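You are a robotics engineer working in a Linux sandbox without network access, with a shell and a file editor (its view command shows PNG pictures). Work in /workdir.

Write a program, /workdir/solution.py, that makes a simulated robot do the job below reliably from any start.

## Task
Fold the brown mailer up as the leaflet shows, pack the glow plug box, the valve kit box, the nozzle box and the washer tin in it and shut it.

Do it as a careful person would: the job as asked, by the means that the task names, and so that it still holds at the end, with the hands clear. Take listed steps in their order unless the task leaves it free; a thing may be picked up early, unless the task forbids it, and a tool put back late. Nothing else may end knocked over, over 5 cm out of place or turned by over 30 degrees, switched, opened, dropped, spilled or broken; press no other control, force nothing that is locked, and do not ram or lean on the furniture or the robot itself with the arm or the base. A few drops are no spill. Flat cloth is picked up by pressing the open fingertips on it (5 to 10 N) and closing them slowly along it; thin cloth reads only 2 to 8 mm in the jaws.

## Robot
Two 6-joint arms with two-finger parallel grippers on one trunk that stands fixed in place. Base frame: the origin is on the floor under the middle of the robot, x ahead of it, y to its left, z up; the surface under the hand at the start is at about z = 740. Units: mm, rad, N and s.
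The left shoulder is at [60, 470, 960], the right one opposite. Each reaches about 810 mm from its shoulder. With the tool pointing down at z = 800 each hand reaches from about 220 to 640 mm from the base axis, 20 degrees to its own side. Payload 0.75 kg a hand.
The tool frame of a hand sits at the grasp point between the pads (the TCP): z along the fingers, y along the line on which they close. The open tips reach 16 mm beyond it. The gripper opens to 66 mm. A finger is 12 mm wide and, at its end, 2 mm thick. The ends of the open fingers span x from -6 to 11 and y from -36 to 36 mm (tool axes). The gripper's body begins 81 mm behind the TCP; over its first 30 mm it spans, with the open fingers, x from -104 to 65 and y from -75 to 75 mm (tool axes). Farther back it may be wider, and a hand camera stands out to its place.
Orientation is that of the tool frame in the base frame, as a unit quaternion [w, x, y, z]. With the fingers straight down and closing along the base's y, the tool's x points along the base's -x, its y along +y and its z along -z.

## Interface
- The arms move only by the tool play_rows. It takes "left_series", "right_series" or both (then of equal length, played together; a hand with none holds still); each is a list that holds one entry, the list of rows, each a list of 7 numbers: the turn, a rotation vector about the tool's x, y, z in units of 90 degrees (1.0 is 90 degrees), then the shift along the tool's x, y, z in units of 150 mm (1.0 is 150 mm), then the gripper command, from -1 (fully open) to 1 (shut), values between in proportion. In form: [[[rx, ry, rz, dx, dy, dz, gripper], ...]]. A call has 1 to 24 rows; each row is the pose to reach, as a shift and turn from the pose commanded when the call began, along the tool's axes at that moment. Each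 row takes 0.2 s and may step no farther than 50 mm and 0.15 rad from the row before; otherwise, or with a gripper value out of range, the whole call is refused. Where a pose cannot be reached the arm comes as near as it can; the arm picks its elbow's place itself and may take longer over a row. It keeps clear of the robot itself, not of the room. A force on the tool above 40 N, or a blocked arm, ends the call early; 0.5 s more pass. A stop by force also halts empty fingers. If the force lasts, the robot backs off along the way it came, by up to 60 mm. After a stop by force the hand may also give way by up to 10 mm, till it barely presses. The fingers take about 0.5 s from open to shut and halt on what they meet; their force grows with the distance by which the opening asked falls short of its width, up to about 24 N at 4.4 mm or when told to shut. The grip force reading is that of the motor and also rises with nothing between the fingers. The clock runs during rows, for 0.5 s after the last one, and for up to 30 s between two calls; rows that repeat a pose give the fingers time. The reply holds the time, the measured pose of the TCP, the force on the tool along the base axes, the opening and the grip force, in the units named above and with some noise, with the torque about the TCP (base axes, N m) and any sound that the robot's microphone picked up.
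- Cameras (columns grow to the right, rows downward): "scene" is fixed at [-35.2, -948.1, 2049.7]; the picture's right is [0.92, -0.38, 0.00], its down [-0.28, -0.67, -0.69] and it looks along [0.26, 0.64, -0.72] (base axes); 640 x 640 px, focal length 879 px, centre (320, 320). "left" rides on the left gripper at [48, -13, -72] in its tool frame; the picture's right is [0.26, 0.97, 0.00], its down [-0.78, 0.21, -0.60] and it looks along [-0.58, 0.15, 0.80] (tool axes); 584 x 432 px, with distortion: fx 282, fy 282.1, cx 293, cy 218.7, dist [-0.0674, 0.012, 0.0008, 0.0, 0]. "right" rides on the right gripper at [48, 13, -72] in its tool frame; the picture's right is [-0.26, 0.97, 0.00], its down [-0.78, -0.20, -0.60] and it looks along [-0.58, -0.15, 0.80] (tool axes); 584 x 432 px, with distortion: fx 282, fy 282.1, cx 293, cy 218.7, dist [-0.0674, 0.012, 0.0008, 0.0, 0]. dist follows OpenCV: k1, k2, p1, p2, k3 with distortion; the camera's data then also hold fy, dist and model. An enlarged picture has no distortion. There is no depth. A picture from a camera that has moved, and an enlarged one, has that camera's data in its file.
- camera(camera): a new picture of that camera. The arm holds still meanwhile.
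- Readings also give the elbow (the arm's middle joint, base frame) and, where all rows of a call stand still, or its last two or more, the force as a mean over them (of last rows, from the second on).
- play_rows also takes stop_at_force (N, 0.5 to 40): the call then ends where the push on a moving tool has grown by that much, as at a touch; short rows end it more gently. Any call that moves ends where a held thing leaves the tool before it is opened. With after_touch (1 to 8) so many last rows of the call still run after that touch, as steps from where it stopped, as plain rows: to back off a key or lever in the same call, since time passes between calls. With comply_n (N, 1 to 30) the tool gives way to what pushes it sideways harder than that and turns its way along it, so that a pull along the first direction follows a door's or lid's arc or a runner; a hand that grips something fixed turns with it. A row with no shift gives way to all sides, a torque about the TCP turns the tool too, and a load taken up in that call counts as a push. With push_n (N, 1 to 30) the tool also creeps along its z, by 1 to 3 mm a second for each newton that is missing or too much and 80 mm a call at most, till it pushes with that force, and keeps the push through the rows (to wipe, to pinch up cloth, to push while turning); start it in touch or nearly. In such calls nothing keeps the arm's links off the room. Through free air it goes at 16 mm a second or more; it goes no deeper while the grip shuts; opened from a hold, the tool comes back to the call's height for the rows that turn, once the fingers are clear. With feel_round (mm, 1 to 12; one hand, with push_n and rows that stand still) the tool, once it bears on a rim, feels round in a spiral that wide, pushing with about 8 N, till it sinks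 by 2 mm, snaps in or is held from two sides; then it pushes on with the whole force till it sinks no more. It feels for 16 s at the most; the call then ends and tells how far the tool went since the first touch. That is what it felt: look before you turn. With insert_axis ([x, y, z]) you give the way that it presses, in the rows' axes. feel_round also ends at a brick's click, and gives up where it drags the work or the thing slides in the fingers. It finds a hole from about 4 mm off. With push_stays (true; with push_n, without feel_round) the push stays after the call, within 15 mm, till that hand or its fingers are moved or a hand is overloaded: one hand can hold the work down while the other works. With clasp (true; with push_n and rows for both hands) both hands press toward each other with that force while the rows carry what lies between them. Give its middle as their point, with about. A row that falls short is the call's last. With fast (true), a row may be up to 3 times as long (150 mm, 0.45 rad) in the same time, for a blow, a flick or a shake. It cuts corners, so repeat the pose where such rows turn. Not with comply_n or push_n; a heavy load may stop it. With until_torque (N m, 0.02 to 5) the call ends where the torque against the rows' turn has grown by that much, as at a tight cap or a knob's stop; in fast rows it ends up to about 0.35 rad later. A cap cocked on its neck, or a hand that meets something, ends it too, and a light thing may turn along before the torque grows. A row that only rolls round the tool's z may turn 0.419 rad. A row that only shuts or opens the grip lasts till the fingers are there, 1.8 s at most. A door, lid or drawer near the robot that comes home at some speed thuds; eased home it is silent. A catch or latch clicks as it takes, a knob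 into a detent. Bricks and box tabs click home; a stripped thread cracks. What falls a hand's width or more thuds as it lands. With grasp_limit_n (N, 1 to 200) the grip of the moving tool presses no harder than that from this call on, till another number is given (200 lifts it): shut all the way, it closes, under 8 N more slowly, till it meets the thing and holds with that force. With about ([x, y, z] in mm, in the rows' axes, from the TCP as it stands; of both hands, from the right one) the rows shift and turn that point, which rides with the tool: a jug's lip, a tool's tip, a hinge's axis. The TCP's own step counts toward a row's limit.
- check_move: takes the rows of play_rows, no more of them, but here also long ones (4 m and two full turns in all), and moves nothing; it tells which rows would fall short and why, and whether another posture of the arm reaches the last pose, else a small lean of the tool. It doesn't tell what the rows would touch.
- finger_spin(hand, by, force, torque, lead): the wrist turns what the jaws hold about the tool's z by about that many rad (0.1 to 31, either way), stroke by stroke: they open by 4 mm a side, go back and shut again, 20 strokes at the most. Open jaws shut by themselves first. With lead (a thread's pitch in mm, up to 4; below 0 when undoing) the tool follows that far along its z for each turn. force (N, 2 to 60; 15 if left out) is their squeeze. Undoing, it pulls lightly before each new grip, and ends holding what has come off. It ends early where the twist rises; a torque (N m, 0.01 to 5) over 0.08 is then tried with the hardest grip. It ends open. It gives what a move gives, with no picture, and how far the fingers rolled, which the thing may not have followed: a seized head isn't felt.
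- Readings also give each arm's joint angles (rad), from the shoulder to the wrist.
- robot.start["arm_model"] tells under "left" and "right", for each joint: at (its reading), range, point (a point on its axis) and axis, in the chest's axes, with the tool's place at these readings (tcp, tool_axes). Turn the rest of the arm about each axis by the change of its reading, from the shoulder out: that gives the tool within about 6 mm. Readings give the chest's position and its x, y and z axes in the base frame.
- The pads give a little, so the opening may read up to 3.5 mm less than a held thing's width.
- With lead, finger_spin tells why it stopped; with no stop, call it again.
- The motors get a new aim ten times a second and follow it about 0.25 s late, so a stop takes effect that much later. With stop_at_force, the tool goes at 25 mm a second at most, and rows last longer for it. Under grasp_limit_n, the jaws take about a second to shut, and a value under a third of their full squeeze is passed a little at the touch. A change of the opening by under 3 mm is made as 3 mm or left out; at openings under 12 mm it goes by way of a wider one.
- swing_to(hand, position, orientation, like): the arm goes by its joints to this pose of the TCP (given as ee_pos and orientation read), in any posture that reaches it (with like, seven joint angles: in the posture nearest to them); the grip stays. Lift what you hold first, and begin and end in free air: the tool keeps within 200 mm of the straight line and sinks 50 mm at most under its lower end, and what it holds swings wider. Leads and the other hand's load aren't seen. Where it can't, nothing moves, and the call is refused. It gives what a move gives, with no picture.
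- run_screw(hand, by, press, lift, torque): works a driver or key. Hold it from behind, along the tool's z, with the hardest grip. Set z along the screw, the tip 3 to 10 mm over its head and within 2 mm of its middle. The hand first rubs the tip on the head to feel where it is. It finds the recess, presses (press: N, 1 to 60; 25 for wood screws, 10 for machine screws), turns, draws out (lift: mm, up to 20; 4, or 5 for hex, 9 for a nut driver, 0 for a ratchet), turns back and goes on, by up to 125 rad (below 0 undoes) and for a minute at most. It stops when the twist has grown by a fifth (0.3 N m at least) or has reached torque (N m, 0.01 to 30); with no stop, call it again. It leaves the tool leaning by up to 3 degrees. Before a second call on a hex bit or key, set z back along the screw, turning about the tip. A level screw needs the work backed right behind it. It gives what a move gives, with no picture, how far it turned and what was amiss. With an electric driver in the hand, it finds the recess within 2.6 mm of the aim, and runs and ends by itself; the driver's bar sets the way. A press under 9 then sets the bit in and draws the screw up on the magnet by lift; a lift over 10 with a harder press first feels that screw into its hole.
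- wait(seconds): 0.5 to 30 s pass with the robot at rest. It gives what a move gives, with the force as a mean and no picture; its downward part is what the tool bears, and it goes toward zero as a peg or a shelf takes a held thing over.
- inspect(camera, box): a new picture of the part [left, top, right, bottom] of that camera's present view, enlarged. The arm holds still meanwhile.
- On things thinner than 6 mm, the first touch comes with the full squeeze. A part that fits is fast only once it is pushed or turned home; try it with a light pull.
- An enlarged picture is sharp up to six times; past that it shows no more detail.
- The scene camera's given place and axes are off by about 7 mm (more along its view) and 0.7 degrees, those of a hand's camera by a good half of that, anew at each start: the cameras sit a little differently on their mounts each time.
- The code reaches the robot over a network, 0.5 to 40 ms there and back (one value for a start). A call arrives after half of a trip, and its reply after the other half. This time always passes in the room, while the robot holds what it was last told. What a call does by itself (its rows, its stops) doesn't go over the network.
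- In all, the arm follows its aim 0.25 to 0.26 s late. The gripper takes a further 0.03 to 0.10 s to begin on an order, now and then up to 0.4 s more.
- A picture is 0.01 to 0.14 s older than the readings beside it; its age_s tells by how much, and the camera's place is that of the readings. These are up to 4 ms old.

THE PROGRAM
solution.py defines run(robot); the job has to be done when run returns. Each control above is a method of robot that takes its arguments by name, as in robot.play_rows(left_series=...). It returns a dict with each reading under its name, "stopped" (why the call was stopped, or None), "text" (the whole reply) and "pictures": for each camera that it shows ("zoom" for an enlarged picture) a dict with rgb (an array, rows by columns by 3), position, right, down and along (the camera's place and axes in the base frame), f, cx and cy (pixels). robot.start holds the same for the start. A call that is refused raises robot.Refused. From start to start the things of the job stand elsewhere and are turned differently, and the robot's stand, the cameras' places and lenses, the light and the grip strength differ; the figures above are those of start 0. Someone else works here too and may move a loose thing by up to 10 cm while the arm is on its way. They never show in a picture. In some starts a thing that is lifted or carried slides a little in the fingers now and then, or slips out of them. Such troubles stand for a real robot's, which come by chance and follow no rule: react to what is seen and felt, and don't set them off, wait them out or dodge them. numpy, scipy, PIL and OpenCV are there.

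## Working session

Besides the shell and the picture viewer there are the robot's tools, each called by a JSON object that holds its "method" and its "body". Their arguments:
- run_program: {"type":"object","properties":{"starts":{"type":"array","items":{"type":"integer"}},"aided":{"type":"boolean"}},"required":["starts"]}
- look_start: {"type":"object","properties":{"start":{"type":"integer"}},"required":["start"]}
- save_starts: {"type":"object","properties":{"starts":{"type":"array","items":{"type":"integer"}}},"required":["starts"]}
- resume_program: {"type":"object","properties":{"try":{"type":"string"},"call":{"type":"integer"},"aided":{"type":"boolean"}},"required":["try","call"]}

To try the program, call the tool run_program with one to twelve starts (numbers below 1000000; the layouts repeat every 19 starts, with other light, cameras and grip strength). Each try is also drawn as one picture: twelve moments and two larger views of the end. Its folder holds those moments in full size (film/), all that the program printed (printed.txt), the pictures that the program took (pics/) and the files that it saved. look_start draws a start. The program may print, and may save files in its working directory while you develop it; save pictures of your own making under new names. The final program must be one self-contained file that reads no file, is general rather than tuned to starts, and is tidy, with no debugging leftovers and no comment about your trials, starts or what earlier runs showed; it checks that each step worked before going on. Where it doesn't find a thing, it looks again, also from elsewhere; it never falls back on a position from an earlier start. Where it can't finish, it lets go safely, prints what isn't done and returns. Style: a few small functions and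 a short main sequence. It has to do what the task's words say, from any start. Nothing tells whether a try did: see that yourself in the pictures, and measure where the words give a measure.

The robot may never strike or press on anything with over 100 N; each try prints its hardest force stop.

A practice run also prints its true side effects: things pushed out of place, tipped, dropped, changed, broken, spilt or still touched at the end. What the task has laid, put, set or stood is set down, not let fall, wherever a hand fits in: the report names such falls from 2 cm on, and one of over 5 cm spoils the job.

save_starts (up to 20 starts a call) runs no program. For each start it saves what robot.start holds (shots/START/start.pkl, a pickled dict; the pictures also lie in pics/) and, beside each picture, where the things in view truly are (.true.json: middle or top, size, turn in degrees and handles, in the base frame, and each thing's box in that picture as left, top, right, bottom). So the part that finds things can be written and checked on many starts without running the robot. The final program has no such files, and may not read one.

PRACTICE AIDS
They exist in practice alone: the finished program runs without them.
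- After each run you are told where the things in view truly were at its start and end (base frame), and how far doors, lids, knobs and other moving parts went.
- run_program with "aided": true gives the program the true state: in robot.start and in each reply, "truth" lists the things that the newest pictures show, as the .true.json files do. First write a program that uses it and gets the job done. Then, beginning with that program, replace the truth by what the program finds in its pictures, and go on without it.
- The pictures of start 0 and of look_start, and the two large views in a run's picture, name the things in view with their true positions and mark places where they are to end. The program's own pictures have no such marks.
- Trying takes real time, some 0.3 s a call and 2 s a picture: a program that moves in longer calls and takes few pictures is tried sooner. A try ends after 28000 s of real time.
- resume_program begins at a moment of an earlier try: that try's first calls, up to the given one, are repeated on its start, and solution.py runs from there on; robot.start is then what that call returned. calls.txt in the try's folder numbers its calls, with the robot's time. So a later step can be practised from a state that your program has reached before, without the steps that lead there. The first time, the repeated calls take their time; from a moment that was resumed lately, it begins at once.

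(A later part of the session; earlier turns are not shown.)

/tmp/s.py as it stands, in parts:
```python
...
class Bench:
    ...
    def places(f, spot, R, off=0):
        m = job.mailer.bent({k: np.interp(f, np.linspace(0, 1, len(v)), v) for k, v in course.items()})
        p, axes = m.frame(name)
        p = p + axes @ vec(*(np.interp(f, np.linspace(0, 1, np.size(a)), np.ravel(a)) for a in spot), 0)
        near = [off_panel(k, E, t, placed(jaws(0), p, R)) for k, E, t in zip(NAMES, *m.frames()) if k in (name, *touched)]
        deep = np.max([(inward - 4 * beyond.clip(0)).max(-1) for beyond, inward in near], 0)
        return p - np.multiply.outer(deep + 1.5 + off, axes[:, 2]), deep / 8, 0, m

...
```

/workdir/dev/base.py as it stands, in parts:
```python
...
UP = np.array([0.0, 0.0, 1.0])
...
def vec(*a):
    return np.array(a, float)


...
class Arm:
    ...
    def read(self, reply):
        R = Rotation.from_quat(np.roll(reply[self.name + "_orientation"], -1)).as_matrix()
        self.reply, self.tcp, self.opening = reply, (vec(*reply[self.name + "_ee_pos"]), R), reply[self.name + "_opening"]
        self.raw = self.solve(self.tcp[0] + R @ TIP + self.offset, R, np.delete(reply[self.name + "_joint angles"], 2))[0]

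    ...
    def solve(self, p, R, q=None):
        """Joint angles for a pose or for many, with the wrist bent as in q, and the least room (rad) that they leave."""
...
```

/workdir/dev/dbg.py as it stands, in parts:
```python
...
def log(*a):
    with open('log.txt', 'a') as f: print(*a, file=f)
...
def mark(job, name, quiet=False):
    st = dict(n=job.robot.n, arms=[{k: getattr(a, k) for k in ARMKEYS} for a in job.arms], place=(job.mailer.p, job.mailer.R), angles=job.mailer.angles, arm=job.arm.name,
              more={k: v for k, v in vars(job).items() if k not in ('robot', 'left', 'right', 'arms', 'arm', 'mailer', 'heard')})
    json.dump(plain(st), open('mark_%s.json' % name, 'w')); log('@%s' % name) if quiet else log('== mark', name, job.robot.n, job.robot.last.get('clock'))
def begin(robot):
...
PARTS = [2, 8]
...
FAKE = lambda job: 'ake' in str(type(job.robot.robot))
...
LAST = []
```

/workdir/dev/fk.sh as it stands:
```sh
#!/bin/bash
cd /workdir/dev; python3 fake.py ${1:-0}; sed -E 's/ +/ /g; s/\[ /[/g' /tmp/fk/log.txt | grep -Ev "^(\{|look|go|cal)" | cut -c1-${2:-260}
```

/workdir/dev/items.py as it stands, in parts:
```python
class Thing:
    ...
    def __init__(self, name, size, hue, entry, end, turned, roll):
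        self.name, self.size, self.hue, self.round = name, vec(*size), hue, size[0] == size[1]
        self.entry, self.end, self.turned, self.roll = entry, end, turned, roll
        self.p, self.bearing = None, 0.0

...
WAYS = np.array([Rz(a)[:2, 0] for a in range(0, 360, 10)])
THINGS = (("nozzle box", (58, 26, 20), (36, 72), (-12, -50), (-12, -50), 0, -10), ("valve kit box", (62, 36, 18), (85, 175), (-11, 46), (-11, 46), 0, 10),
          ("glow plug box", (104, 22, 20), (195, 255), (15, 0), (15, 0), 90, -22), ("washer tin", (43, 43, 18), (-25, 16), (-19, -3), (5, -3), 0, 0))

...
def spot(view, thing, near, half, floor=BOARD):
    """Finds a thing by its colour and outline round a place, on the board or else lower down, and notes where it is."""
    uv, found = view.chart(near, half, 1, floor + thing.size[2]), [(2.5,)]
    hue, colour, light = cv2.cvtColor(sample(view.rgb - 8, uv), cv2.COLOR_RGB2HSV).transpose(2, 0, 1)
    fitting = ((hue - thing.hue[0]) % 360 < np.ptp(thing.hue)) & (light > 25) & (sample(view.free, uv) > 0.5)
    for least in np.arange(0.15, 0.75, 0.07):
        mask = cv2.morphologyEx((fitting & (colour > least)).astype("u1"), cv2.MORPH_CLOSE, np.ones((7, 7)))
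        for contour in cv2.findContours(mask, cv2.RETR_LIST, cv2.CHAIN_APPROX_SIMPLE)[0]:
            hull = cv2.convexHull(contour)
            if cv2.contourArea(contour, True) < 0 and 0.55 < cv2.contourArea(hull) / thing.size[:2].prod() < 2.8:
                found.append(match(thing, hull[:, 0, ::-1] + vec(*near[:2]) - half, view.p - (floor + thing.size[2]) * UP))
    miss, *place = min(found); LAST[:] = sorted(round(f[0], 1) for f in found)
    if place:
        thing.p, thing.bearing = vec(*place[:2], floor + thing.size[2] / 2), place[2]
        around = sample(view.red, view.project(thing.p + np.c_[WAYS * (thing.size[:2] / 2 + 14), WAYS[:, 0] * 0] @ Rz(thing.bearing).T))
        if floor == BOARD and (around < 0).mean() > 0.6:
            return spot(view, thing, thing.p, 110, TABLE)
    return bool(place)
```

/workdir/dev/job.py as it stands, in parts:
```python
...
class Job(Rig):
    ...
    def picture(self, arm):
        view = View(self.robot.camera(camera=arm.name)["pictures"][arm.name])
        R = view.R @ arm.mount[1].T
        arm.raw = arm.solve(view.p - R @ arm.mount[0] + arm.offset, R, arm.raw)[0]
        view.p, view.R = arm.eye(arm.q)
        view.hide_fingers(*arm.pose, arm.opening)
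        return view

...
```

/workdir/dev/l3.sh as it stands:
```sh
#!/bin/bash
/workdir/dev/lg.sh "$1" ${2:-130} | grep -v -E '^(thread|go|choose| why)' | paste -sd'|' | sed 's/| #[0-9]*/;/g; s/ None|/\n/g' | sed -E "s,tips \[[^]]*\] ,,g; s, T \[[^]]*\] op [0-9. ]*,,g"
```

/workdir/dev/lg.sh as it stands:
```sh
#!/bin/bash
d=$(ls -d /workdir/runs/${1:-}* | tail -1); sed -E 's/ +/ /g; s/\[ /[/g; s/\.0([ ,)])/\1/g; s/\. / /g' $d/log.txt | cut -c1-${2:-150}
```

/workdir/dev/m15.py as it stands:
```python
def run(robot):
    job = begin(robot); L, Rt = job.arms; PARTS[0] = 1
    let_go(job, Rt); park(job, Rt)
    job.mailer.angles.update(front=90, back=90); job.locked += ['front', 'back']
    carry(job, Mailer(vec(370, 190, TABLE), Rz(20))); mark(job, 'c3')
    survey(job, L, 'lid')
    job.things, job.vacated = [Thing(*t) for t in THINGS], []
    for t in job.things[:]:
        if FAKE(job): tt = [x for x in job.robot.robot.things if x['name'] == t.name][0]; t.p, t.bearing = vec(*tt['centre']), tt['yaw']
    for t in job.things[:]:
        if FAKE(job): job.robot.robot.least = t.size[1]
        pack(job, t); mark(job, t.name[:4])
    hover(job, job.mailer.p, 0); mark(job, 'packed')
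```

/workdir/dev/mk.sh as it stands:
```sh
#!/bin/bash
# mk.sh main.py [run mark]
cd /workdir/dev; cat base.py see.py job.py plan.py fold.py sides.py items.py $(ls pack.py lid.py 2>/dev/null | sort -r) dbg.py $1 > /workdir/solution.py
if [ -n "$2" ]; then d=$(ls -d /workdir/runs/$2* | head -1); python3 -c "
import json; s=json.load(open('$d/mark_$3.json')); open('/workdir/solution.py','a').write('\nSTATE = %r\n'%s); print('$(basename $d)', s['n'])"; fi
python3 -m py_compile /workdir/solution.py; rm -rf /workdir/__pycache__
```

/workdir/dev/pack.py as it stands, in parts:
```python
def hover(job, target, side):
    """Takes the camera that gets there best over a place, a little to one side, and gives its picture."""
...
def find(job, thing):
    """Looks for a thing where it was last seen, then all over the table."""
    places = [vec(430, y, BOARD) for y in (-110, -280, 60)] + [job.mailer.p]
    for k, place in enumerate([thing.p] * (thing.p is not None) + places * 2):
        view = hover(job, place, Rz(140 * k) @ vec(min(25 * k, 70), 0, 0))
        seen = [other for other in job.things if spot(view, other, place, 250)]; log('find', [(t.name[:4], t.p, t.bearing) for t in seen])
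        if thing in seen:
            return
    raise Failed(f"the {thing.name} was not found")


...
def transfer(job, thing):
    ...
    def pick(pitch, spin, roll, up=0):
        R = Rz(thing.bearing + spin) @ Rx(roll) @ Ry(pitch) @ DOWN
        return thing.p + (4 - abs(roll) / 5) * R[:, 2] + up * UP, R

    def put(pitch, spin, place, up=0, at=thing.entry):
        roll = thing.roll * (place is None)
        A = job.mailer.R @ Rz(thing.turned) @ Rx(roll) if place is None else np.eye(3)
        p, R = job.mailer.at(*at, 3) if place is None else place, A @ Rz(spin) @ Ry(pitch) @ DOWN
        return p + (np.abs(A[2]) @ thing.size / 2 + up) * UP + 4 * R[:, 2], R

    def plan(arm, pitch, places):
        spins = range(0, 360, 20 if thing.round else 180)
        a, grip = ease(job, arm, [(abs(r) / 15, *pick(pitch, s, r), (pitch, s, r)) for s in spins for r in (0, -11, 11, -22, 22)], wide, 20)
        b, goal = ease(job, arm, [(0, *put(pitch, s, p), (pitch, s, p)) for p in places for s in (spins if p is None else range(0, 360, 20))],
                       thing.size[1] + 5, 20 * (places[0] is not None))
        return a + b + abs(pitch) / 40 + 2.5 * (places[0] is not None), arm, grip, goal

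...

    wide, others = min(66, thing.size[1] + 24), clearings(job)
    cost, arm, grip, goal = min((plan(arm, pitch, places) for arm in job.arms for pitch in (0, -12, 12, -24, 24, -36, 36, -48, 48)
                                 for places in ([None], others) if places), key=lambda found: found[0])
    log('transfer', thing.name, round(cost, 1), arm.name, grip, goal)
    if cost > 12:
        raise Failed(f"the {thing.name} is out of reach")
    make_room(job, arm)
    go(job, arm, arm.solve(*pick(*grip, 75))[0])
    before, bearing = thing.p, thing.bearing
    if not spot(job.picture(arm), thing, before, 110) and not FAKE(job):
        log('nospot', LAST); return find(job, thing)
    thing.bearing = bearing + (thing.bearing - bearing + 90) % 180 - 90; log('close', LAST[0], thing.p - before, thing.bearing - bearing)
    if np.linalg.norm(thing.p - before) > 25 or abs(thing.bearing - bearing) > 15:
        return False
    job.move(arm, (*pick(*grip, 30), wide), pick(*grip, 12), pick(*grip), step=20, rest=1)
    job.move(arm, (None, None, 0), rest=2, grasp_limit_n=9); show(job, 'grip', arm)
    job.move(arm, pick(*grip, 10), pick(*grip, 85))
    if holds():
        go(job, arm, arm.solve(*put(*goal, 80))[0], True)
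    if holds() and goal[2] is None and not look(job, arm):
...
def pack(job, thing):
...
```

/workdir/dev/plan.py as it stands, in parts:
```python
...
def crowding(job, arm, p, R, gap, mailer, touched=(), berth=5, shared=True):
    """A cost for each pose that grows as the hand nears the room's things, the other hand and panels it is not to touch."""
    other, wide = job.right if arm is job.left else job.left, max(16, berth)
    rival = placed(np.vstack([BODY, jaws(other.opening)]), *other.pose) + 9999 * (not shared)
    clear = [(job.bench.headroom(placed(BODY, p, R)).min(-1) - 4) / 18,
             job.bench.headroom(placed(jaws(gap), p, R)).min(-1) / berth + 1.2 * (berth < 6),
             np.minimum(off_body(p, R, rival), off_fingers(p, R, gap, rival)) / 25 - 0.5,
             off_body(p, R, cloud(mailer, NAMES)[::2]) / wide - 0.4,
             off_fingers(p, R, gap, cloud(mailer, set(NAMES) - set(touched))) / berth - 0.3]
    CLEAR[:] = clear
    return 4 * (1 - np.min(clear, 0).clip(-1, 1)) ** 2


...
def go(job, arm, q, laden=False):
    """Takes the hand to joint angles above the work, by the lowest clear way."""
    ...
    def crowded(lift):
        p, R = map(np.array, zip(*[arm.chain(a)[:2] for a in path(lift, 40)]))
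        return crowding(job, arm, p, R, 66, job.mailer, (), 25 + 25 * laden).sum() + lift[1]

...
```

```bash
cd /workdir/dev; python3 - <<'EOF'
s=open('plan.py').read()
s=s.replace("max(16, berth)","min(3.2 * berth, max(16, berth))")
open('plan.py','w').write(s)
s=open('items.py').read()
s=s.replace("(15, 0), (15, 0), 90, -22","(12, 0), (12, 0), 90, -24").replace("(-12, -50), (-12, -50)","(-14, -52), (-14, -52)").replace("(-11, 46), (-11, 46)","(-13, 48), (-13, 48)").replace("(-19, -3), (5, -3)","(-21, -4), (5, -4)")
open('items.py','w').write(s)
s=open('pack.py').read()
s=s.replace("(np.abs(A[2]) @ thing.size / 2 + up) * UP + 4","np.abs(A[2]) @ thing.size / 2 * UP + up * A[:, 2] + 4")
s=s.replace("        return a + b + abs(pitch) / 40 + 2.5 * (places[0] is not None), arm, grip, goal","        return a + b + abs(pitch) / 40, arm, grip, goal")
s=s.replace("[(0, *put(pitch, s, p), (pitch, s, p))","[(detour(p), *put(pitch, s, p), (pitch, s, p))")
s=s.replace('''    def plan(arm, pitch, places):''','''    def detour(place):
        far = lambda p: np.linalg.norm((p - job.left.points[1])[:2])
        return 0 if place is None else 3 + max(0, far(place) - 540) / 25 + 9 * (far(place) > far(thing.p) - 20)

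    def plan(arm, pitch, places):''')
open('pack.py','w').write(s)
EOF
./mk.sh m15.py 075 box; time ./fk.sh 0 200 | grep -v -E "^(@|grip|put|close)"
```

```text
075_start0 453
ok 0 99 calls 15 pics 241 s
choose 0.0 [34, 0, 0, -1]
[-139.9 3.3 15.7]
== mark c3 465 22.2
gauge lid 0.0 58.5 -12.9
seen lid=0/None
transfer nozzle box 3.4 right (0, 0, 0) (0, 200, array([320., 0., 740.]))
transfer nozzle box 0.8 left (0, 0, 0) (0, 180, None)
== mark nozz 491 76.8
transfer valve kit box 3.9 right (-12, 180, 0) (-12, 60, array([320., 0., 740.]))
transfer valve kit box 1.2 left (0, 0, 0) (0, 180, None)
== mark valv 515 127.1
transfer glow plug box 4.4 right (-24, 180, 0) (-24, 20, array([320., 0., 740.]))
transfer glow plug box 0.6 left (0, 180, 0) (0, 180, None)
== mark glow 540 181.5
transfer washer tin 3.4 right (0, 0, 0) (0, 200, array([320., 0., 740.]))
transfer washer tin 0.3 left (0, 240, 0) (0, 180, None)
== mark wash 565 237.5
hover left 0.5
== mark packed 567 240.99999999999994
real	0m4.156s
user	0m5.007s
sys	0m0.207s
```

{"method": "resume_program", "body": {"try": "075_start0", "call": 453, "aided": true}}

```text
start 0: the program crashed; ended at 1120 s after 71 calls; force stops 0; side effects: none; picture: runs/076_start0/film.png
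truly, at the start (base frame, mm): brown mailer middle [368.0, 226.0, 741.0], turned -86.0 degrees; glow plug box middle [544.0, -130.0, 762.0], turned -83.0 degrees; brown mailer inside top [372.0, 227.0, 743.0], turned -86.0 degrees; valve kit box middle [478.0, -105.0, 761.0], turned -83.0 degrees; nozzle box middle [362.0, -106.0, 762.0], turned -89.0 degrees; washer tin middle [418.0, -182.0, 761.0], turned -86.0 degrees; spares board middle [452.0, -137.0, 746.0], turned -86.0 degrees; blue cloth middle [396.0, -345.0, 758.0], its own corners [[513.0, -305.0, 751.0], [476.0, -386.0, 741.0], [299.0, -335.0, 741.0], [396.0, -254.0, 748.0]], 26% lying open; brown mailer right front ear middle [294.0, 108.0, 741.0], turned to -0.0 degrees (shut 90.0, open 0.0); brown mailer right outer wall middle [376.0, 104.0, 741.0], turned to -0.0 degrees (shut 90.0, open 0.0); brown mailer right wall top middle [378.0, 72.0, 741.0], turned to 0.0 degrees (shut 90.0, open 0.0); brown mailer front wall middle [285.0, 221.0, 741.0], turned to 0.0 degrees (shut 90.0, open 0.0); brown mailer right inner wall middle [380.0, 40.0, 741.0], turned to 0.0 degrees (shut 90.0, open 0.0); brown mailer right back ear middle [456.0, 118.0, 741.0], turned to 0.0 degrees (shut 90.0, open 0.0); brown mailer back wall middle [451.0, 232.0, 741.0], turned to -0.0 degrees (shut 90.0, open 0.0); brown mailer left front ear middle [279.0, 335.0, 741.0], turned to -0.0 degrees (shut 90.0, open 0.0)
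truly, at the end (base frame, mm): brown mailer middle [384.0, 198.0, 741.0], turned -70.0 degrees; glow plug box middle [544.0, -130.0, 762.0], turned -83.0 degrees; brown mailer inside top [387.0, 199.0, 743.0], turned -70.0 degrees; valve kit box middle [478.0, -105.0, 761.0], turned -83.0 degrees; nozzle box middle [392.0, 144.0, 753.0], turned 20.0 degrees; washer tin middle [418.0, -182.0, 761.0], turned -86.0 degrees; spares board middle [452.0, -137.0, 746.0], turned -86.0 degrees; brown mailer right lid wing middle [471.0, 119.0, 853.0], turned to 0.0 degrees (shut 90.0, open 0.0); brown mailer left lid wing middle [402.0, 314.0, 853.0], turned to -0.8 degrees (shut 90.0, open 0.0); brown mailer right wall top middle [414.0, 113.0, 800.0], turned to 80.6 degrees (shut 90.0, open 0.0); brown mailer right outer wall middle [415.0, 109.0, 771.0], turned to 89.6 degrees (shut 90.0, open 0.0); brown mailer right inner wall middle [413.0, 116.0, 772.0], turned to 98.6 degrees (shut 90.0, open 0.0); red peg middle [647.0, -189.0, 746.0], turned 0.0 degrees; brown mailer tuck flap middle [439.0, 217.0, 930.0], turned to -0.6 degrees (shut 90.0, open 0.0); brown mailer right back ear middle [443.0, 123.0, 769.0], turned to 89.5 degrees (shut 90.0, open 0.0); brown mailer left wall top middle [353.0, 282.0, 799.0], turned to 93.9 degrees (shut 90.0, open 0.0)
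truly, parts that move: brown mailer right front ear turns from 90 (shut) to 0 (open) degrees: -0 at the start, -0 to 92.8 on the way, 89.5 at the end; brown mailer right outer wall turns from 90 (shut) to 0 (open) degrees: -0 at the start, -0 to 90.4 on the way, 89.6 at the end; brown mailer right wall top turns from 90 (shut) to 0 (open) degrees: 0 at the start, 0 to 84.2 on the way, 80.6 at the end; brown mailer front wall turns from 90 (shut) to 0 (open) degrees: 0 at the start, 0 to 91.1 on the way, 90.2 at the end; brown mailer right inner wall turns from 90 (shut) to 0 (open) degrees: 0 at the start, 0 to 111.2 on the way, 98.6 at the end; brown mailer right back ear turns from 90 (shut) to 0 (open) degrees: 0 at the start, 0 to 92.6 on the way, 89.5 at the end; brown mailer back wall turns from 90 (shut) to 0 (open) degrees: -0 at the start, -0 to 89.4 on the way, 89.4 at the end; brown mailer left front ear turns from 90 (shut) to 0 (open) degrees: -0 at the start, -0 to -0 on the way, -0 at the end
Traceback (most recent call last):
  File "solution.py", line 1386, in run
    pack(job, t); mark(job, t.name[:4])
    ~~~~^^^^^^^^
  File "solution.py", line 1249, in pack
    raise Failed(f"the {thing.name} could not be put in the box")
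<run_path>.Failed: the valve kit box could not be put in the box
```

```bash
cd /workdir/dev; ./l3.sh "" 220 | sed -E 's/\|@[0-9]+//g'
```

```text
 #454 LWT=95 LOW=90 FW=91 RWT=81 BW=89 RIW=99 x=377 y=176 z=742 yaw=161 nox=362 noy=-106 noz=762 vax=478 vay=-105 vaz=761 glx=544 gly=-130 glz=762 wax=418 way=-182 waz=761; ROW=90 RFE=90; RBE=90; LIW=85|look 0.6 41 [0.7 -1.7 0.4] 0.2|gripped 2.1; x=381 y=194 yaw=27; yaw=21|[-139.9 3.3 15.7]|== mark c3 467 1003.2|gauge lid 0 41.2 -0.4|look 0.69 222 [1.2 1.8 1.5] 0.4|seen lid=0/-0.8|hover right 0.4|find [('nozz', array([348.4, -108.4, 762 ]), np.float64(92)), ('valv', array([466 , -107.4, 761 ]), np.float64(98))]|transfer nozzle box 3.4 right (0, 0, 0) (0, 200, array([320., 0., 740.]))|close 0.9 [1.4 -1.9 0 ] 0.0|grip 1025.6 [-113.7 -283.1 16.8] err [0.6 -1.4 1 ] F [0.9 0.9 2.2]; noy=-108 noz=847; nox=331 noy=4 noz=832; noz=750|put 1035.8 [-115 -150 3.8] err [0.2 1.2 1.4] F [2 0.5 2.7]|transfer nozzle box 0.8 left (0, 0, 0) (0, 180, None); LBE=90|close 0.6 [-2 2 0.] -2.0|grip 1051.9 [-117.3 -144.2 2.7] err [-1.7 1.8 -0.9] F [-0.3 2.7 2.1]; noz=836; nox=384 noy=97 noz=1034 not=29; noy=160 noz=832 not=10|look 0.46 38 [-0.9 -0.5 0.8] -0.2; nox=391 noy=142 noz=759|put 1066 [-12.1 -42 9.4] err [2 -1.7 1 ] F [-0.7 4 1.1]; noz=753 not=0|== mark nozz 495 1068.8|transfer valve kit box 3.8 right (-12, 0, 0) (-12, 60, array([320., 0., 740.])); x=384 y=198|nospot [2.5, np.float64(4.5), np.float64(6.1), np.float64(10.2), np.float64(10.4)]|hover right 0.3|find [('valv', array([465.9, -107.7, 761 ]), np.float64(98)), ('glow', array([533.1, -133.1, 762 ]), np.float64(96))]|transfer valve kit box 3.8 right (-12, 0, 0) (-12, 60, array([320., 0., 740.]))|nospot [2.5, np.float64(5), np.float64(6.4), np.float64(10.2), np.float64(10.3)]|hover right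 0.3|find [('valv', array([466 , -107.8, 761 ]), np.float64(98)), ('glow', array([533.2, -133 , 762 ]), np.float64(96))]|transfer valve kit box 3.8 right (-12, 0, 0) (-12, 60, array([320., 0., 740.]))|nospot [2.5, np.float64(4.7), np.float64(6.3), np.float64(10.2), np.float64(10.2)]|hover right 0.3|find [('valv', array([465.8, -108 , 761 ]), np.float64(98)), ('glow', array([532.9, -133.3, 762 ]), np.float64(96))]|transfer valve kit box 3.8 right (-12, 0, 0) (-12, 60, array([320., 0., 740.]))|nospot [2.5, np.float64(5.2), np.float64(6.1), np.float64(10), np.float64(10.1)]|hover right 0.3|find [('valv', array([465.8, -108.3, 761 ]), np.float64(98)), ('glow', array([532.9, -133.3, 762 ]), np.float64(96))]|transfer valve kit box 3.8 right (-12, 0, 0) (-12, 60, array([320., 0., 740.]))|nospot [2.5, np.float64(5.5), np.float64(6.3), np.float64(10.2), np.float64(10.4)]|hover right 0.3|find [('valv', array([465.9, -107.8, 761 ]), np.float64(98)), ('glow', array([532.8, -133.1, 762 ]), np.float64(96))]|transfer valve kit box 3.8 right (-12, 0, 0) (-12, 60, array([320., 0., 740.]))|nospot [2.5, np.float64(4.7), np.float64(5.7), np.float64(10.2), np.float64(10.3)]|hover right 0.3|find [('valv', array([465.9, -107.8, 761 ]), np.float64(98)), ('glow', array([532.8, -132.9, 762 ]), np.float64(96))]|transfer valve kit box 3.8 right (-12, 0, 0) (-12, 60, array([320., 0., 740.]))|nospot [2.5, np.float64(4.7), np.float64(5.7), np.float64(10.1), np.float64(10.2)]|hover right 0.3|find [('valv', array([465.8, -108 , 761 ]), np.float64(98)), ('glow', array([533.2, -133.2, 762 ]), np.float64(96))]
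```

```bash
cd /workdir/runs/076_start0/pics; ls *.png | tr '\n' ' '; cat > /workdir/dev/pm.py <<'EOF'
import sys,glob,cv2,numpy as np
d=sorted(glob.glob('/workdir/runs/'+(sys.argv[1] if sys.argv[1]!='last' else '')+'*'))[-1]
fs=sorted(glob.glob(d+'/pics/*.png')); cols=int(sys.argv[2]); s=float(sys.argv[3])
if len(sys.argv)>4: fs=[fs[int(i)] for i in sys.argv[4].split(',')] if sys.argv[4][-1].isdigit() else [f for f in fs if sys.argv[4] in f]
ims=[cv2.putText(cv2.resize(cv2.imread(f),(int(584*s),int((584 if 'zoom' in fs[0] else 432)*s)),interpolation=cv2.INTER_AREA),f.split('/')[-1][:-4],(3,14),0,.5,(0,255,255)) for f in fs]
while len(ims)%cols: ims.append(ims[0]*0)
cv2.imwrite('/workdir/pics/m.png',np.vstack([np.hstack(ims[i:i+cols]) for i in range(0,len(ims),cols)])); print(len(fs))
EOF
```

```text
532_left.png 533_right.png 537_left.png 549_left.png 552_right.png 554_right.png 566_left.png 572_left.png 578_right.png 580_right.png 582_right.png 584_right.png 586_right.png 588_right.png 590_right.png 592_right.png 595_right.png 597_right.png 599_right.png 601_right.png 603_right.png 605_right.png 
```

```bash
cd /workdir/dev; python3 pm.py last 3 0.75 4,5,7,8,9,6; head -3 /workdir/runs/076_start0/calls.txt | cut -c1-200;  tail -2 /workdir/runs/076_start0/calls.txt | cut -c1-200
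```

```text
6
1 1.6 s swing_to
2 3.1 s swing_to
3 3.1 s camera
523 1120.4 s play_rows
524 1120.4 s camera
```

View /workdir/pics/m.png

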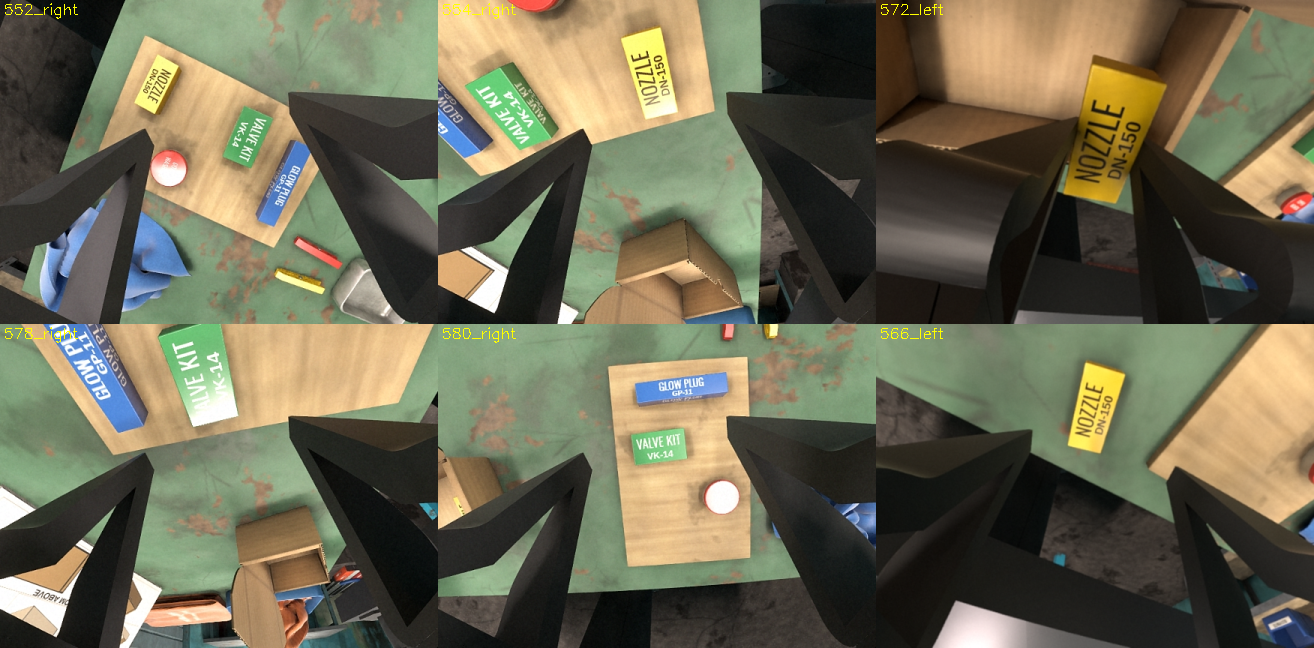

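```bash
cd /workdir/dev; python3 - <<'EOF'
s=open('items.py').read()
s=s.replace('''    for least in np.arange(0.15, 0.75, 0.07):
        mask = cv2.morphologyEx((fitting & (colour > least)).astype("u1")''','''    glare = (colour < 0.13) & (light > 200)
    for least, more in product(np.arange(0.13, 0.75, 0.08), (False, glare)):
        mask = cv2.morphologyEx((fitting & (colour > least) | more).astype("u1")''')
s=s.replace("self.p, self.bearing = None, 0.0","self.p, self.bearing, self.checked = None, 0.0, False").replace("round(f[0], 1) for f in found)","round(float(f[0]), 1) for f in found)[:3]")
open('items.py','w').write(s)
s=open('pack.py').read()
s=s.replace("vec(min(25 * k, 70), 0, 0)","vec(-80, 0, 0)").replace("[(t.name[:4], t.p, t.bearing) for t in seen]","*['%s %s %d' % (t.name[:4], t.p, t.bearing) for t in seen]")
s=s.replace('''    go(job, arm, arm.solve(*pick(*grip, 75))[0])
    before, bearing = thing.p, thing.bearing
    if not spot(job.picture(arm), thing, before, 110) and not FAKE(job):
        log('nospot', LAST); return find(job, thing)
''','''    (p, R), before, bearing = pick(*grip), thing.p, thing.bearing
    go(job, arm, arm.solve(p + R @ vec(20, 0, -45) + 25 * UP, R)[0])
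    if not (spot(job.picture(arm), thing, before, 110) or thing.checked or FAKE(job)):
        log('nospot', LAST); find(job, thing)
        thing.checked = np.linalg.norm(thing.p - before) < 8
        return False
    thing.checked = False
''')
open('pack.py','w').write(s)
s=open('plan.py').read()
s=s.replace("25 + 25 * laden).sum() + lift[1]","25 + 10 * laden).sum() + lift[1] * (1 + 9 * laden)")
open('plan.py','w').write(s)
EOF
cat > m17.py <<'EOF'
def run(robot):
    job = begin(robot); L, Rt = job.arms; PARTS[0] = 1
    for t in job.things[:]:
        if FAKE(job): tt = [x for x in job.robot.robot.things if x['name'] == t.name][0]; t.p, t.bearing = vec(*tt['centre']), tt['yaw']
    for t in job.things[:]:
        if FAKE(job): job.robot.robot.least = t.size[1]
        pack(job, t); mark(job, t.name[:4])
    hover(job, job.mailer.p, 0); mark(job, 'packed')
EOF
./mk.sh m17.py 076 nozz; ./fk.sh 0 200 | head -1
```

```text
076_start0 495
ok 0 65 calls 10 pics 157 s
```

{"method": "resume_program", "body": {"try": "076_start0", "call": 495, "aided": true}}

```text
start 0: the program ran to its end; ended at 1276 s after 104 calls; force stops 0; side effects: none; picture: runs/077_start0/film.png
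truly, at the start (base frame, mm): brown mailer middle [368.0, 226.0, 741.0], turned -86.0 degrees; glow plug box middle [544.0, -130.0, 762.0], turned -83.0 degrees; brown mailer inside top [372.0, 227.0, 743.0], turned -86.0 degrees; valve kit box middle [478.0, -105.0, 761.0], turned -83.0 degrees; nozzle box middle [362.0, -106.0, 762.0], turned -89.0 degrees; washer tin middle [418.0, -182.0, 761.0], turned -86.0 degrees; spares board middle [452.0, -137.0, 746.0], turned -86.0 degrees; blue cloth middle [396.0, -345.0, 758.0], its own corners [[513.0, -305.0, 751.0], [476.0, -386.0, 741.0], [299.0, -335.0, 741.0], [396.0, -254.0, 748.0]], 26% lying open; brown mailer right front ear middle [294.0, 108.0, 741.0], turned to -0.0 degrees (shut 90.0, open 0.0); brown mailer right outer wall middle [376.0, 104.0, 741.0], turned to -0.0 degrees (shut 90.0, open 0.0); brown mailer right wall top middle [378.0, 72.0, 741.0], turned to 0.0 degrees (shut 90.0, open 0.0); brown mailer front wall middle [285.0, 221.0, 741.0], turned to 0.0 degrees (shut 90.0, open 0.0); brown mailer right inner wall middle [380.0, 40.0, 741.0], turned to 0.0 degrees (shut 90.0, open 0.0); brown mailer right back ear middle [456.0, 118.0, 741.0], turned to 0.0 degrees (shut 90.0, open 0.0); brown mailer back wall middle [451.0, 232.0, 741.0], turned to -0.0 degrees (shut 90.0, open 0.0); brown mailer left front ear middle [279.0, 335.0, 741.0], turned to -0.0 degrees (shut 90.0, open 0.0)
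truly, at the end (base frame, mm): brown mailer middle [391.0, 194.0, 741.0], turned -70.0 degrees; glow plug box middle [423.0, 203.0, 754.0], turned 109.0 degrees; brown mailer inside top [395.0, 196.0, 743.0], turned -70.0 degrees; valve kit box middle [365.0, 237.0, 752.0], turned -160.0 degrees; nozzle box middle [400.0, 140.0, 753.0], turned 20.0 degrees; washer tin middle [395.0, 195.0, 762.0], turned -120.0 degrees; brown mailer tuck flap middle [449.0, 215.0, 930.0], turned to -0.8 degrees (shut 90.0, open 0.0); brown mailer lid middle [445.0, 214.0, 852.0], turned to -1.4 degrees (shut 90.0, open 0.0); brown mailer left lid wing middle [410.0, 311.0, 852.0], turned to -0.8 degrees (shut 90.0, open 0.0); brown mailer left wall top middle [361.0, 279.0, 799.0], turned to 93.8 degrees (shut 90.0, open 0.0); brown mailer right lid wing middle [480.0, 117.0, 853.0], turned to 0.0 degrees (shut 90.0, open 0.0); brown mailer front wall middle [340.0, 176.0, 770.0], turned to 89.6 degrees (shut 90.0, open 0.0); brown mailer right wall top middle [422.0, 110.0, 800.0], turned to 80.6 degrees (shut 90.0, open 0.0); brown mailer back wall middle [443.0, 213.0, 771.0], turned to 89.0 degrees (shut 90.0, open 0.0); brown mailer left inner wall middle [362.0, 276.0, 771.0], turned to 85.5 degrees (shut 90.0, open 0.0); brown mailer right inner wall middle [421.0, 113.0, 772.0], turned to 98.6 degrees (shut 90.0, open 0.0)
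truly, parts that move: brown mailer right front ear turns from 90 (shut) to 0 (open) degrees: -0 at the start, -0 to 89.5 on the way, 89.5 at the end; brown mailer right outer wall turns from 90 (shut) to 0 (open) degrees: -0 at the start, -0 to 89.6 on the way, 89.6 at the end; brown mailer right wall top turns from 90 (shut) to 0 (open) degrees: 0 at the start, 0 to 80.6 on the way, 80.6 at the end; brown mailer front wall turns from 90 (shut) to 0 (open) degrees: 0 at the start, 0 to 90.6 on the way, 89.6 at the end; brown mailer right inner wall turns from 90 (shut) to 0 (open) degrees: 0 at the start, 0 to 98.6 on the way, 98.6 at the end; brown mailer right back ear turns from 90 (shut) to 0 (open) degrees: 0 at the start, 0 to 89.5 on the way, 89.5 at the end; brown mailer back wall turns from 90 (shut) to 0 (open) degrees: -0 at the start, -0 to 89.5 on the way, 89 at the end; brown mailer left front ear turns from 90 (shut) to 0 (open) degrees: -0 at the start, -0 to 89.5 on the way, 89.5 at the end
```

```bash
cd /workdir/dev; ./l3.sh "" 160 | sed -E 's/\|@[0-9]+//g'; python3 pm.py last 4 0.55
```

```text
 #496 RWT=81 RIW=99 FW=90 ROW=90 RBE=90 BW=89 LWT=94 x=382 y=195 z=741 yaw=21 nox=391 noy=142 noz=753 vax=478 vay=-105 vaz=761 glx=544 gly=-130 glz=762 wax=418 ; LIW=85|transfer valve kit box 3.8 right (-12, 0, 0) (-12, 60, array([320., 0., 740.])); LOW=90|close 0.6 [0.8 -1.8 0 ] 0.0|grip 1079.5 [3 -319.7 14.6] err [-3.1 1.3 -0.4] F [-5.7 -1.5 2.4]; vaz=844; vax=331 vay=2 vaz=826; vay=5 vaz=749|put 1087.9 [-101.8 -175.5 3.9] err [0.6 1.3 3.3] F [-4.3 -2.8 5.4]|transfer valve kit box 1.1 left (0, 0, 0) (0, 180, None); LBE=90 LFE=90|close 1.1 [-2.2 2 -0.1] -2.0; vax=407 vay=29|grip 1102.6 [-102.3 -174.8 1.4] err [0.2 1.5 -0.3] F [-0.8 3.7 2.1]|lost|hover left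 0.5; RFE=90|find valv [396.1 27.4 749 ] 62|transfer valve kit box 1.3 left (0, 180, 0) (0, 180, None)|nospot [2.5, 3.6, 3.7]|hover left 0.5|find valv [393 26.1 749 ] 60 glow [527.1 -134.6 762 ] 96|transfer valve kit box 1.3 left (0, 180, 0) (0, 180, None)|close 2.5 [0 0 0.] 0.0|grip 1124.1 [-50.1 -150.4 2.3] err [-2.2 0.6 -0.1] F [-0.4 2 1.6]; vaz=838; vax=384 vay=192 vaz=939 vat=7; vax=360 vay=227 vaz=834 vat=10|look 0.29 20 [-0.6 -0.7 0.5] -0.3; vax=355 vay=238 vaz=756|put 1137.9 [-12.5 67.1 13.1] err [0.5 0.9 -0.6] F [-0.4 0.6 2.2]; vaz=752 vat=0|== mark valv 532 1140.7|transfer glow plug box 4.1 right (-12, 0, 0) (-12, 60, array([320., 0., 740.]))|close 0.6 [5.6 0.1 0 ] 2.0|grip 1151.3 [53.5 -364.7 17.5] err [-0.5 1.8 0.7] F [-2.4 -0.1 2.3]|lost|hover right 0.6|find glow [530.9 -134.3 762 ] 98 wash [404.7 -185.4 761 ] 0|transfer glow plug box 4.2 right (-12, 0, 0) (-12, 60, array([320., 0., 740.]))|close 0.4 [0.5 -0.7 0 ] 0.0|grip 1165.2 [48.8 -365.6 15.8] err [-1.4 0.6 -0.9] F [-6.6 -1.1 1.4]; gly=-133 glz=848; glx=331 gly=3 glz=831; glz=751|put 1174.7 [-107.1 -170.6 1.7] err [-0.5 0.8 0.2] F [-1.2 -1.8 2.1]|transfer glow plug box 0.7 left (0, 0, 0) (0, 180, None)|close 0.5 [-2.7 0.6 -0.1] -2.0|grip 1189 [-105.8 -174.1 2.7] err [0.3 0 -0.1] F [-0.7 3.5 2.2]; glz=825; glx=375 gly=163 glz=871 glt=26; glx=368 gly=192 glz=821|look 0 0 [0 0 0.] 0.0; x=388 y=192 nox=398 noy=139 vax=362 vay=235 glx=397 glz=772 glt=1|put 1200.6 [2.6 -10.2 20.2] err [0.9 -10 13.8] F [-7.2 8.5 20.4]; glx=387|== mark glow 563 1204.2|transfer washer tin 3.4 right (0, 0, 0) (0, 200, array([320., 0., 740.]))|close 0.8 [1.6 -0.2 0 ] 0.0|grip 1213.5 [-107.3 -391.3 13.6] err [-0.7 -1 -0.1] F [-1.2 -0.1 2.2]; waz=846; wax=332 way=4 waz=831; waz=751|put 1224.4 [-113.5 -141.5 2.4] err [0.3 1.1 2.1] F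 [1.9 0.9 2.4]|transfer washer tin 0.3 left (0, 240, 0) (0, 180, None)|close 1 [-1 4.2 0 ] -20.0|transfer washer tin 0.3 left (0, 260, 0) (0, 180, None)|close 1.1 [0.5 -0.4 0 ] 0.0|grip 1241.8 [-91.8 -170.2 -0 ] err [-1.4 3 -1.7] F [-2.3 9.8 2.2]; way=6|lost|hover left 0.5|find wash [319 4.4 749 ] 0|transfer washer tin 0.3 left (0, 80, 0) (0, 180, None)|close 1.1 [-1.9 0.3 0 ] 0.0|grip 1254.2 [-94.9 -167.9 0.6] err [-0.2 2.5 -1.2] F [-1.5 7.3 2.3]; way=3 waz=838; wax=365 way=94 waz=957 wat=14; way=186 waz=837 wat=0|look 0.36 48 [-0 -3.6 -0.1] -0.2; glx=421 gly=202 glz=754 glt=90 wax=393 way=194 waz=762 wat=39|put 1270.3 [5 15.5 10.9] err [0 -1.6 3.6] F [-6.2 7 7 ]; x=391 vax=365|== mark wash 597 1273.3|hover left 0.4|== mark packed 599 None
21
```

View /workdir/pics/m.png

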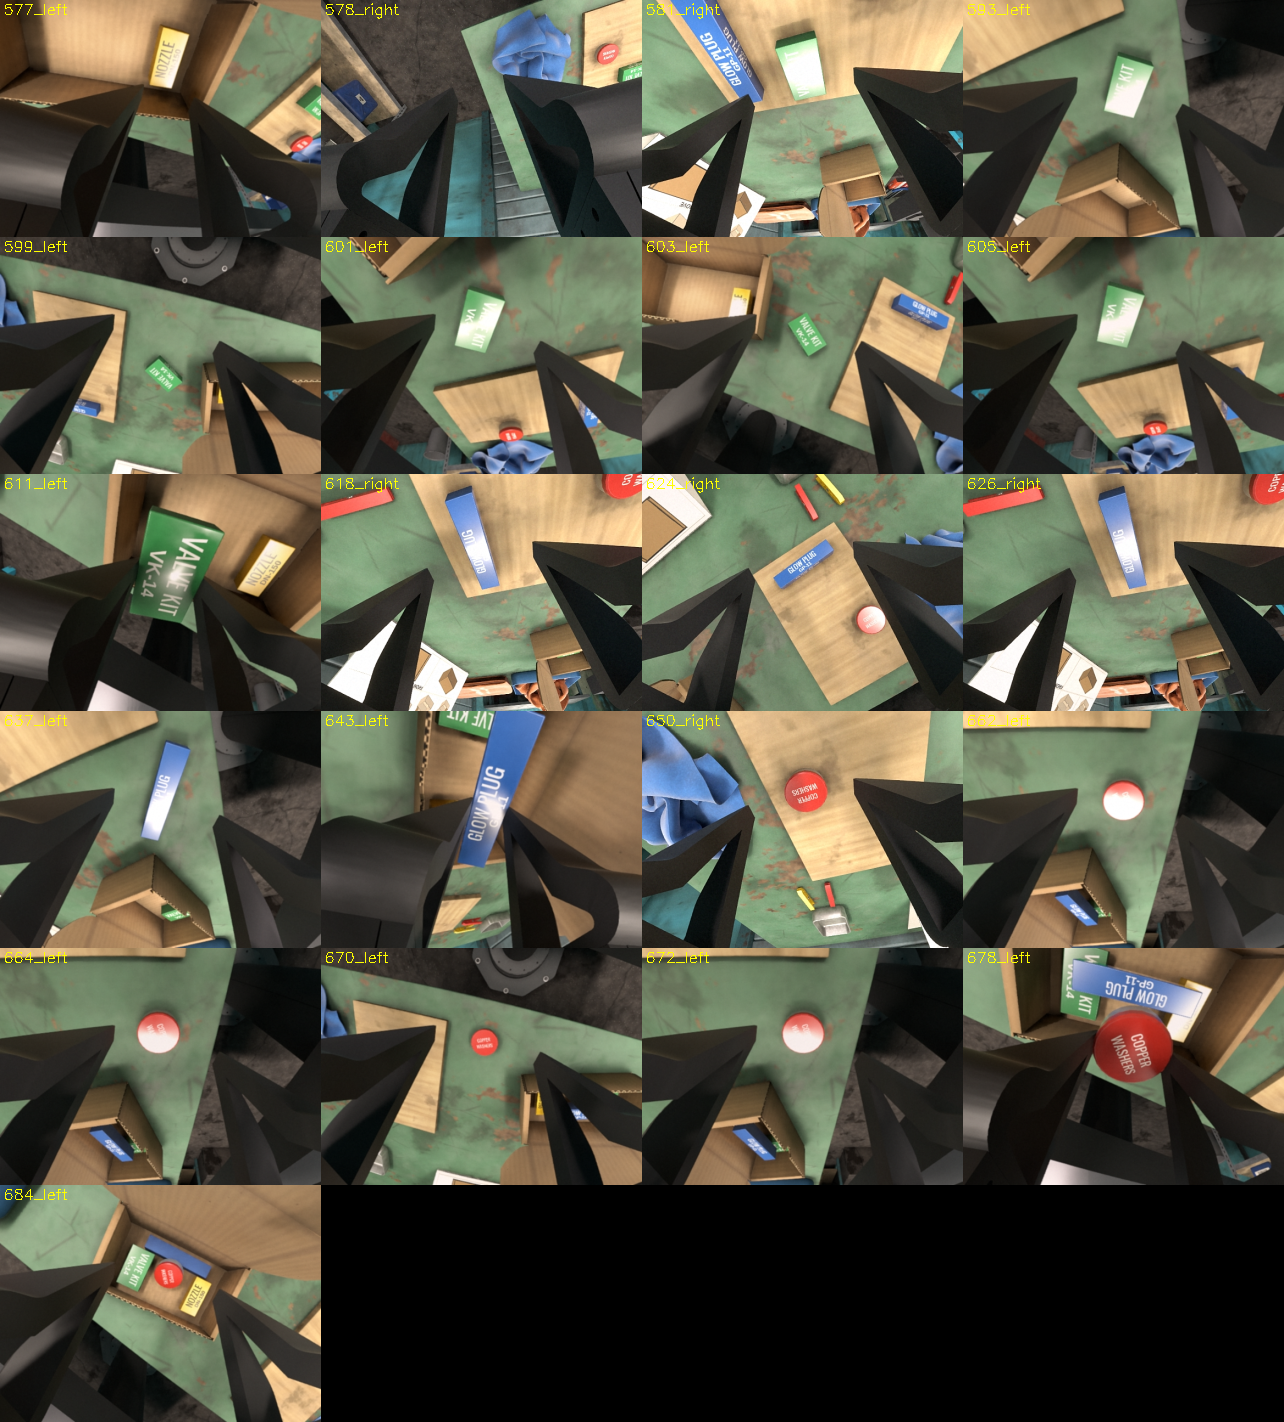

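```bash
cd /workdir/dev; ./lg.sh "" 260 | grep -E "^grip" | sed -E 's/tips.* op/op/' | paste -sd'|'
```

```text
grip 1079.5 op 42.2 0.1|grip 1102.6 op 39.5 0.0|grip 1124.1 op 35.9 0.8|grip 1151.3 op 31.7 0.0|grip 1165.2 op 27 0.0|grip 1189 op 31 0.0|grip 1213.5 op 48.5 0.0|grip 1241.8 op 52.2 0.1|grip 1254.2 op 47.1 0.0
```

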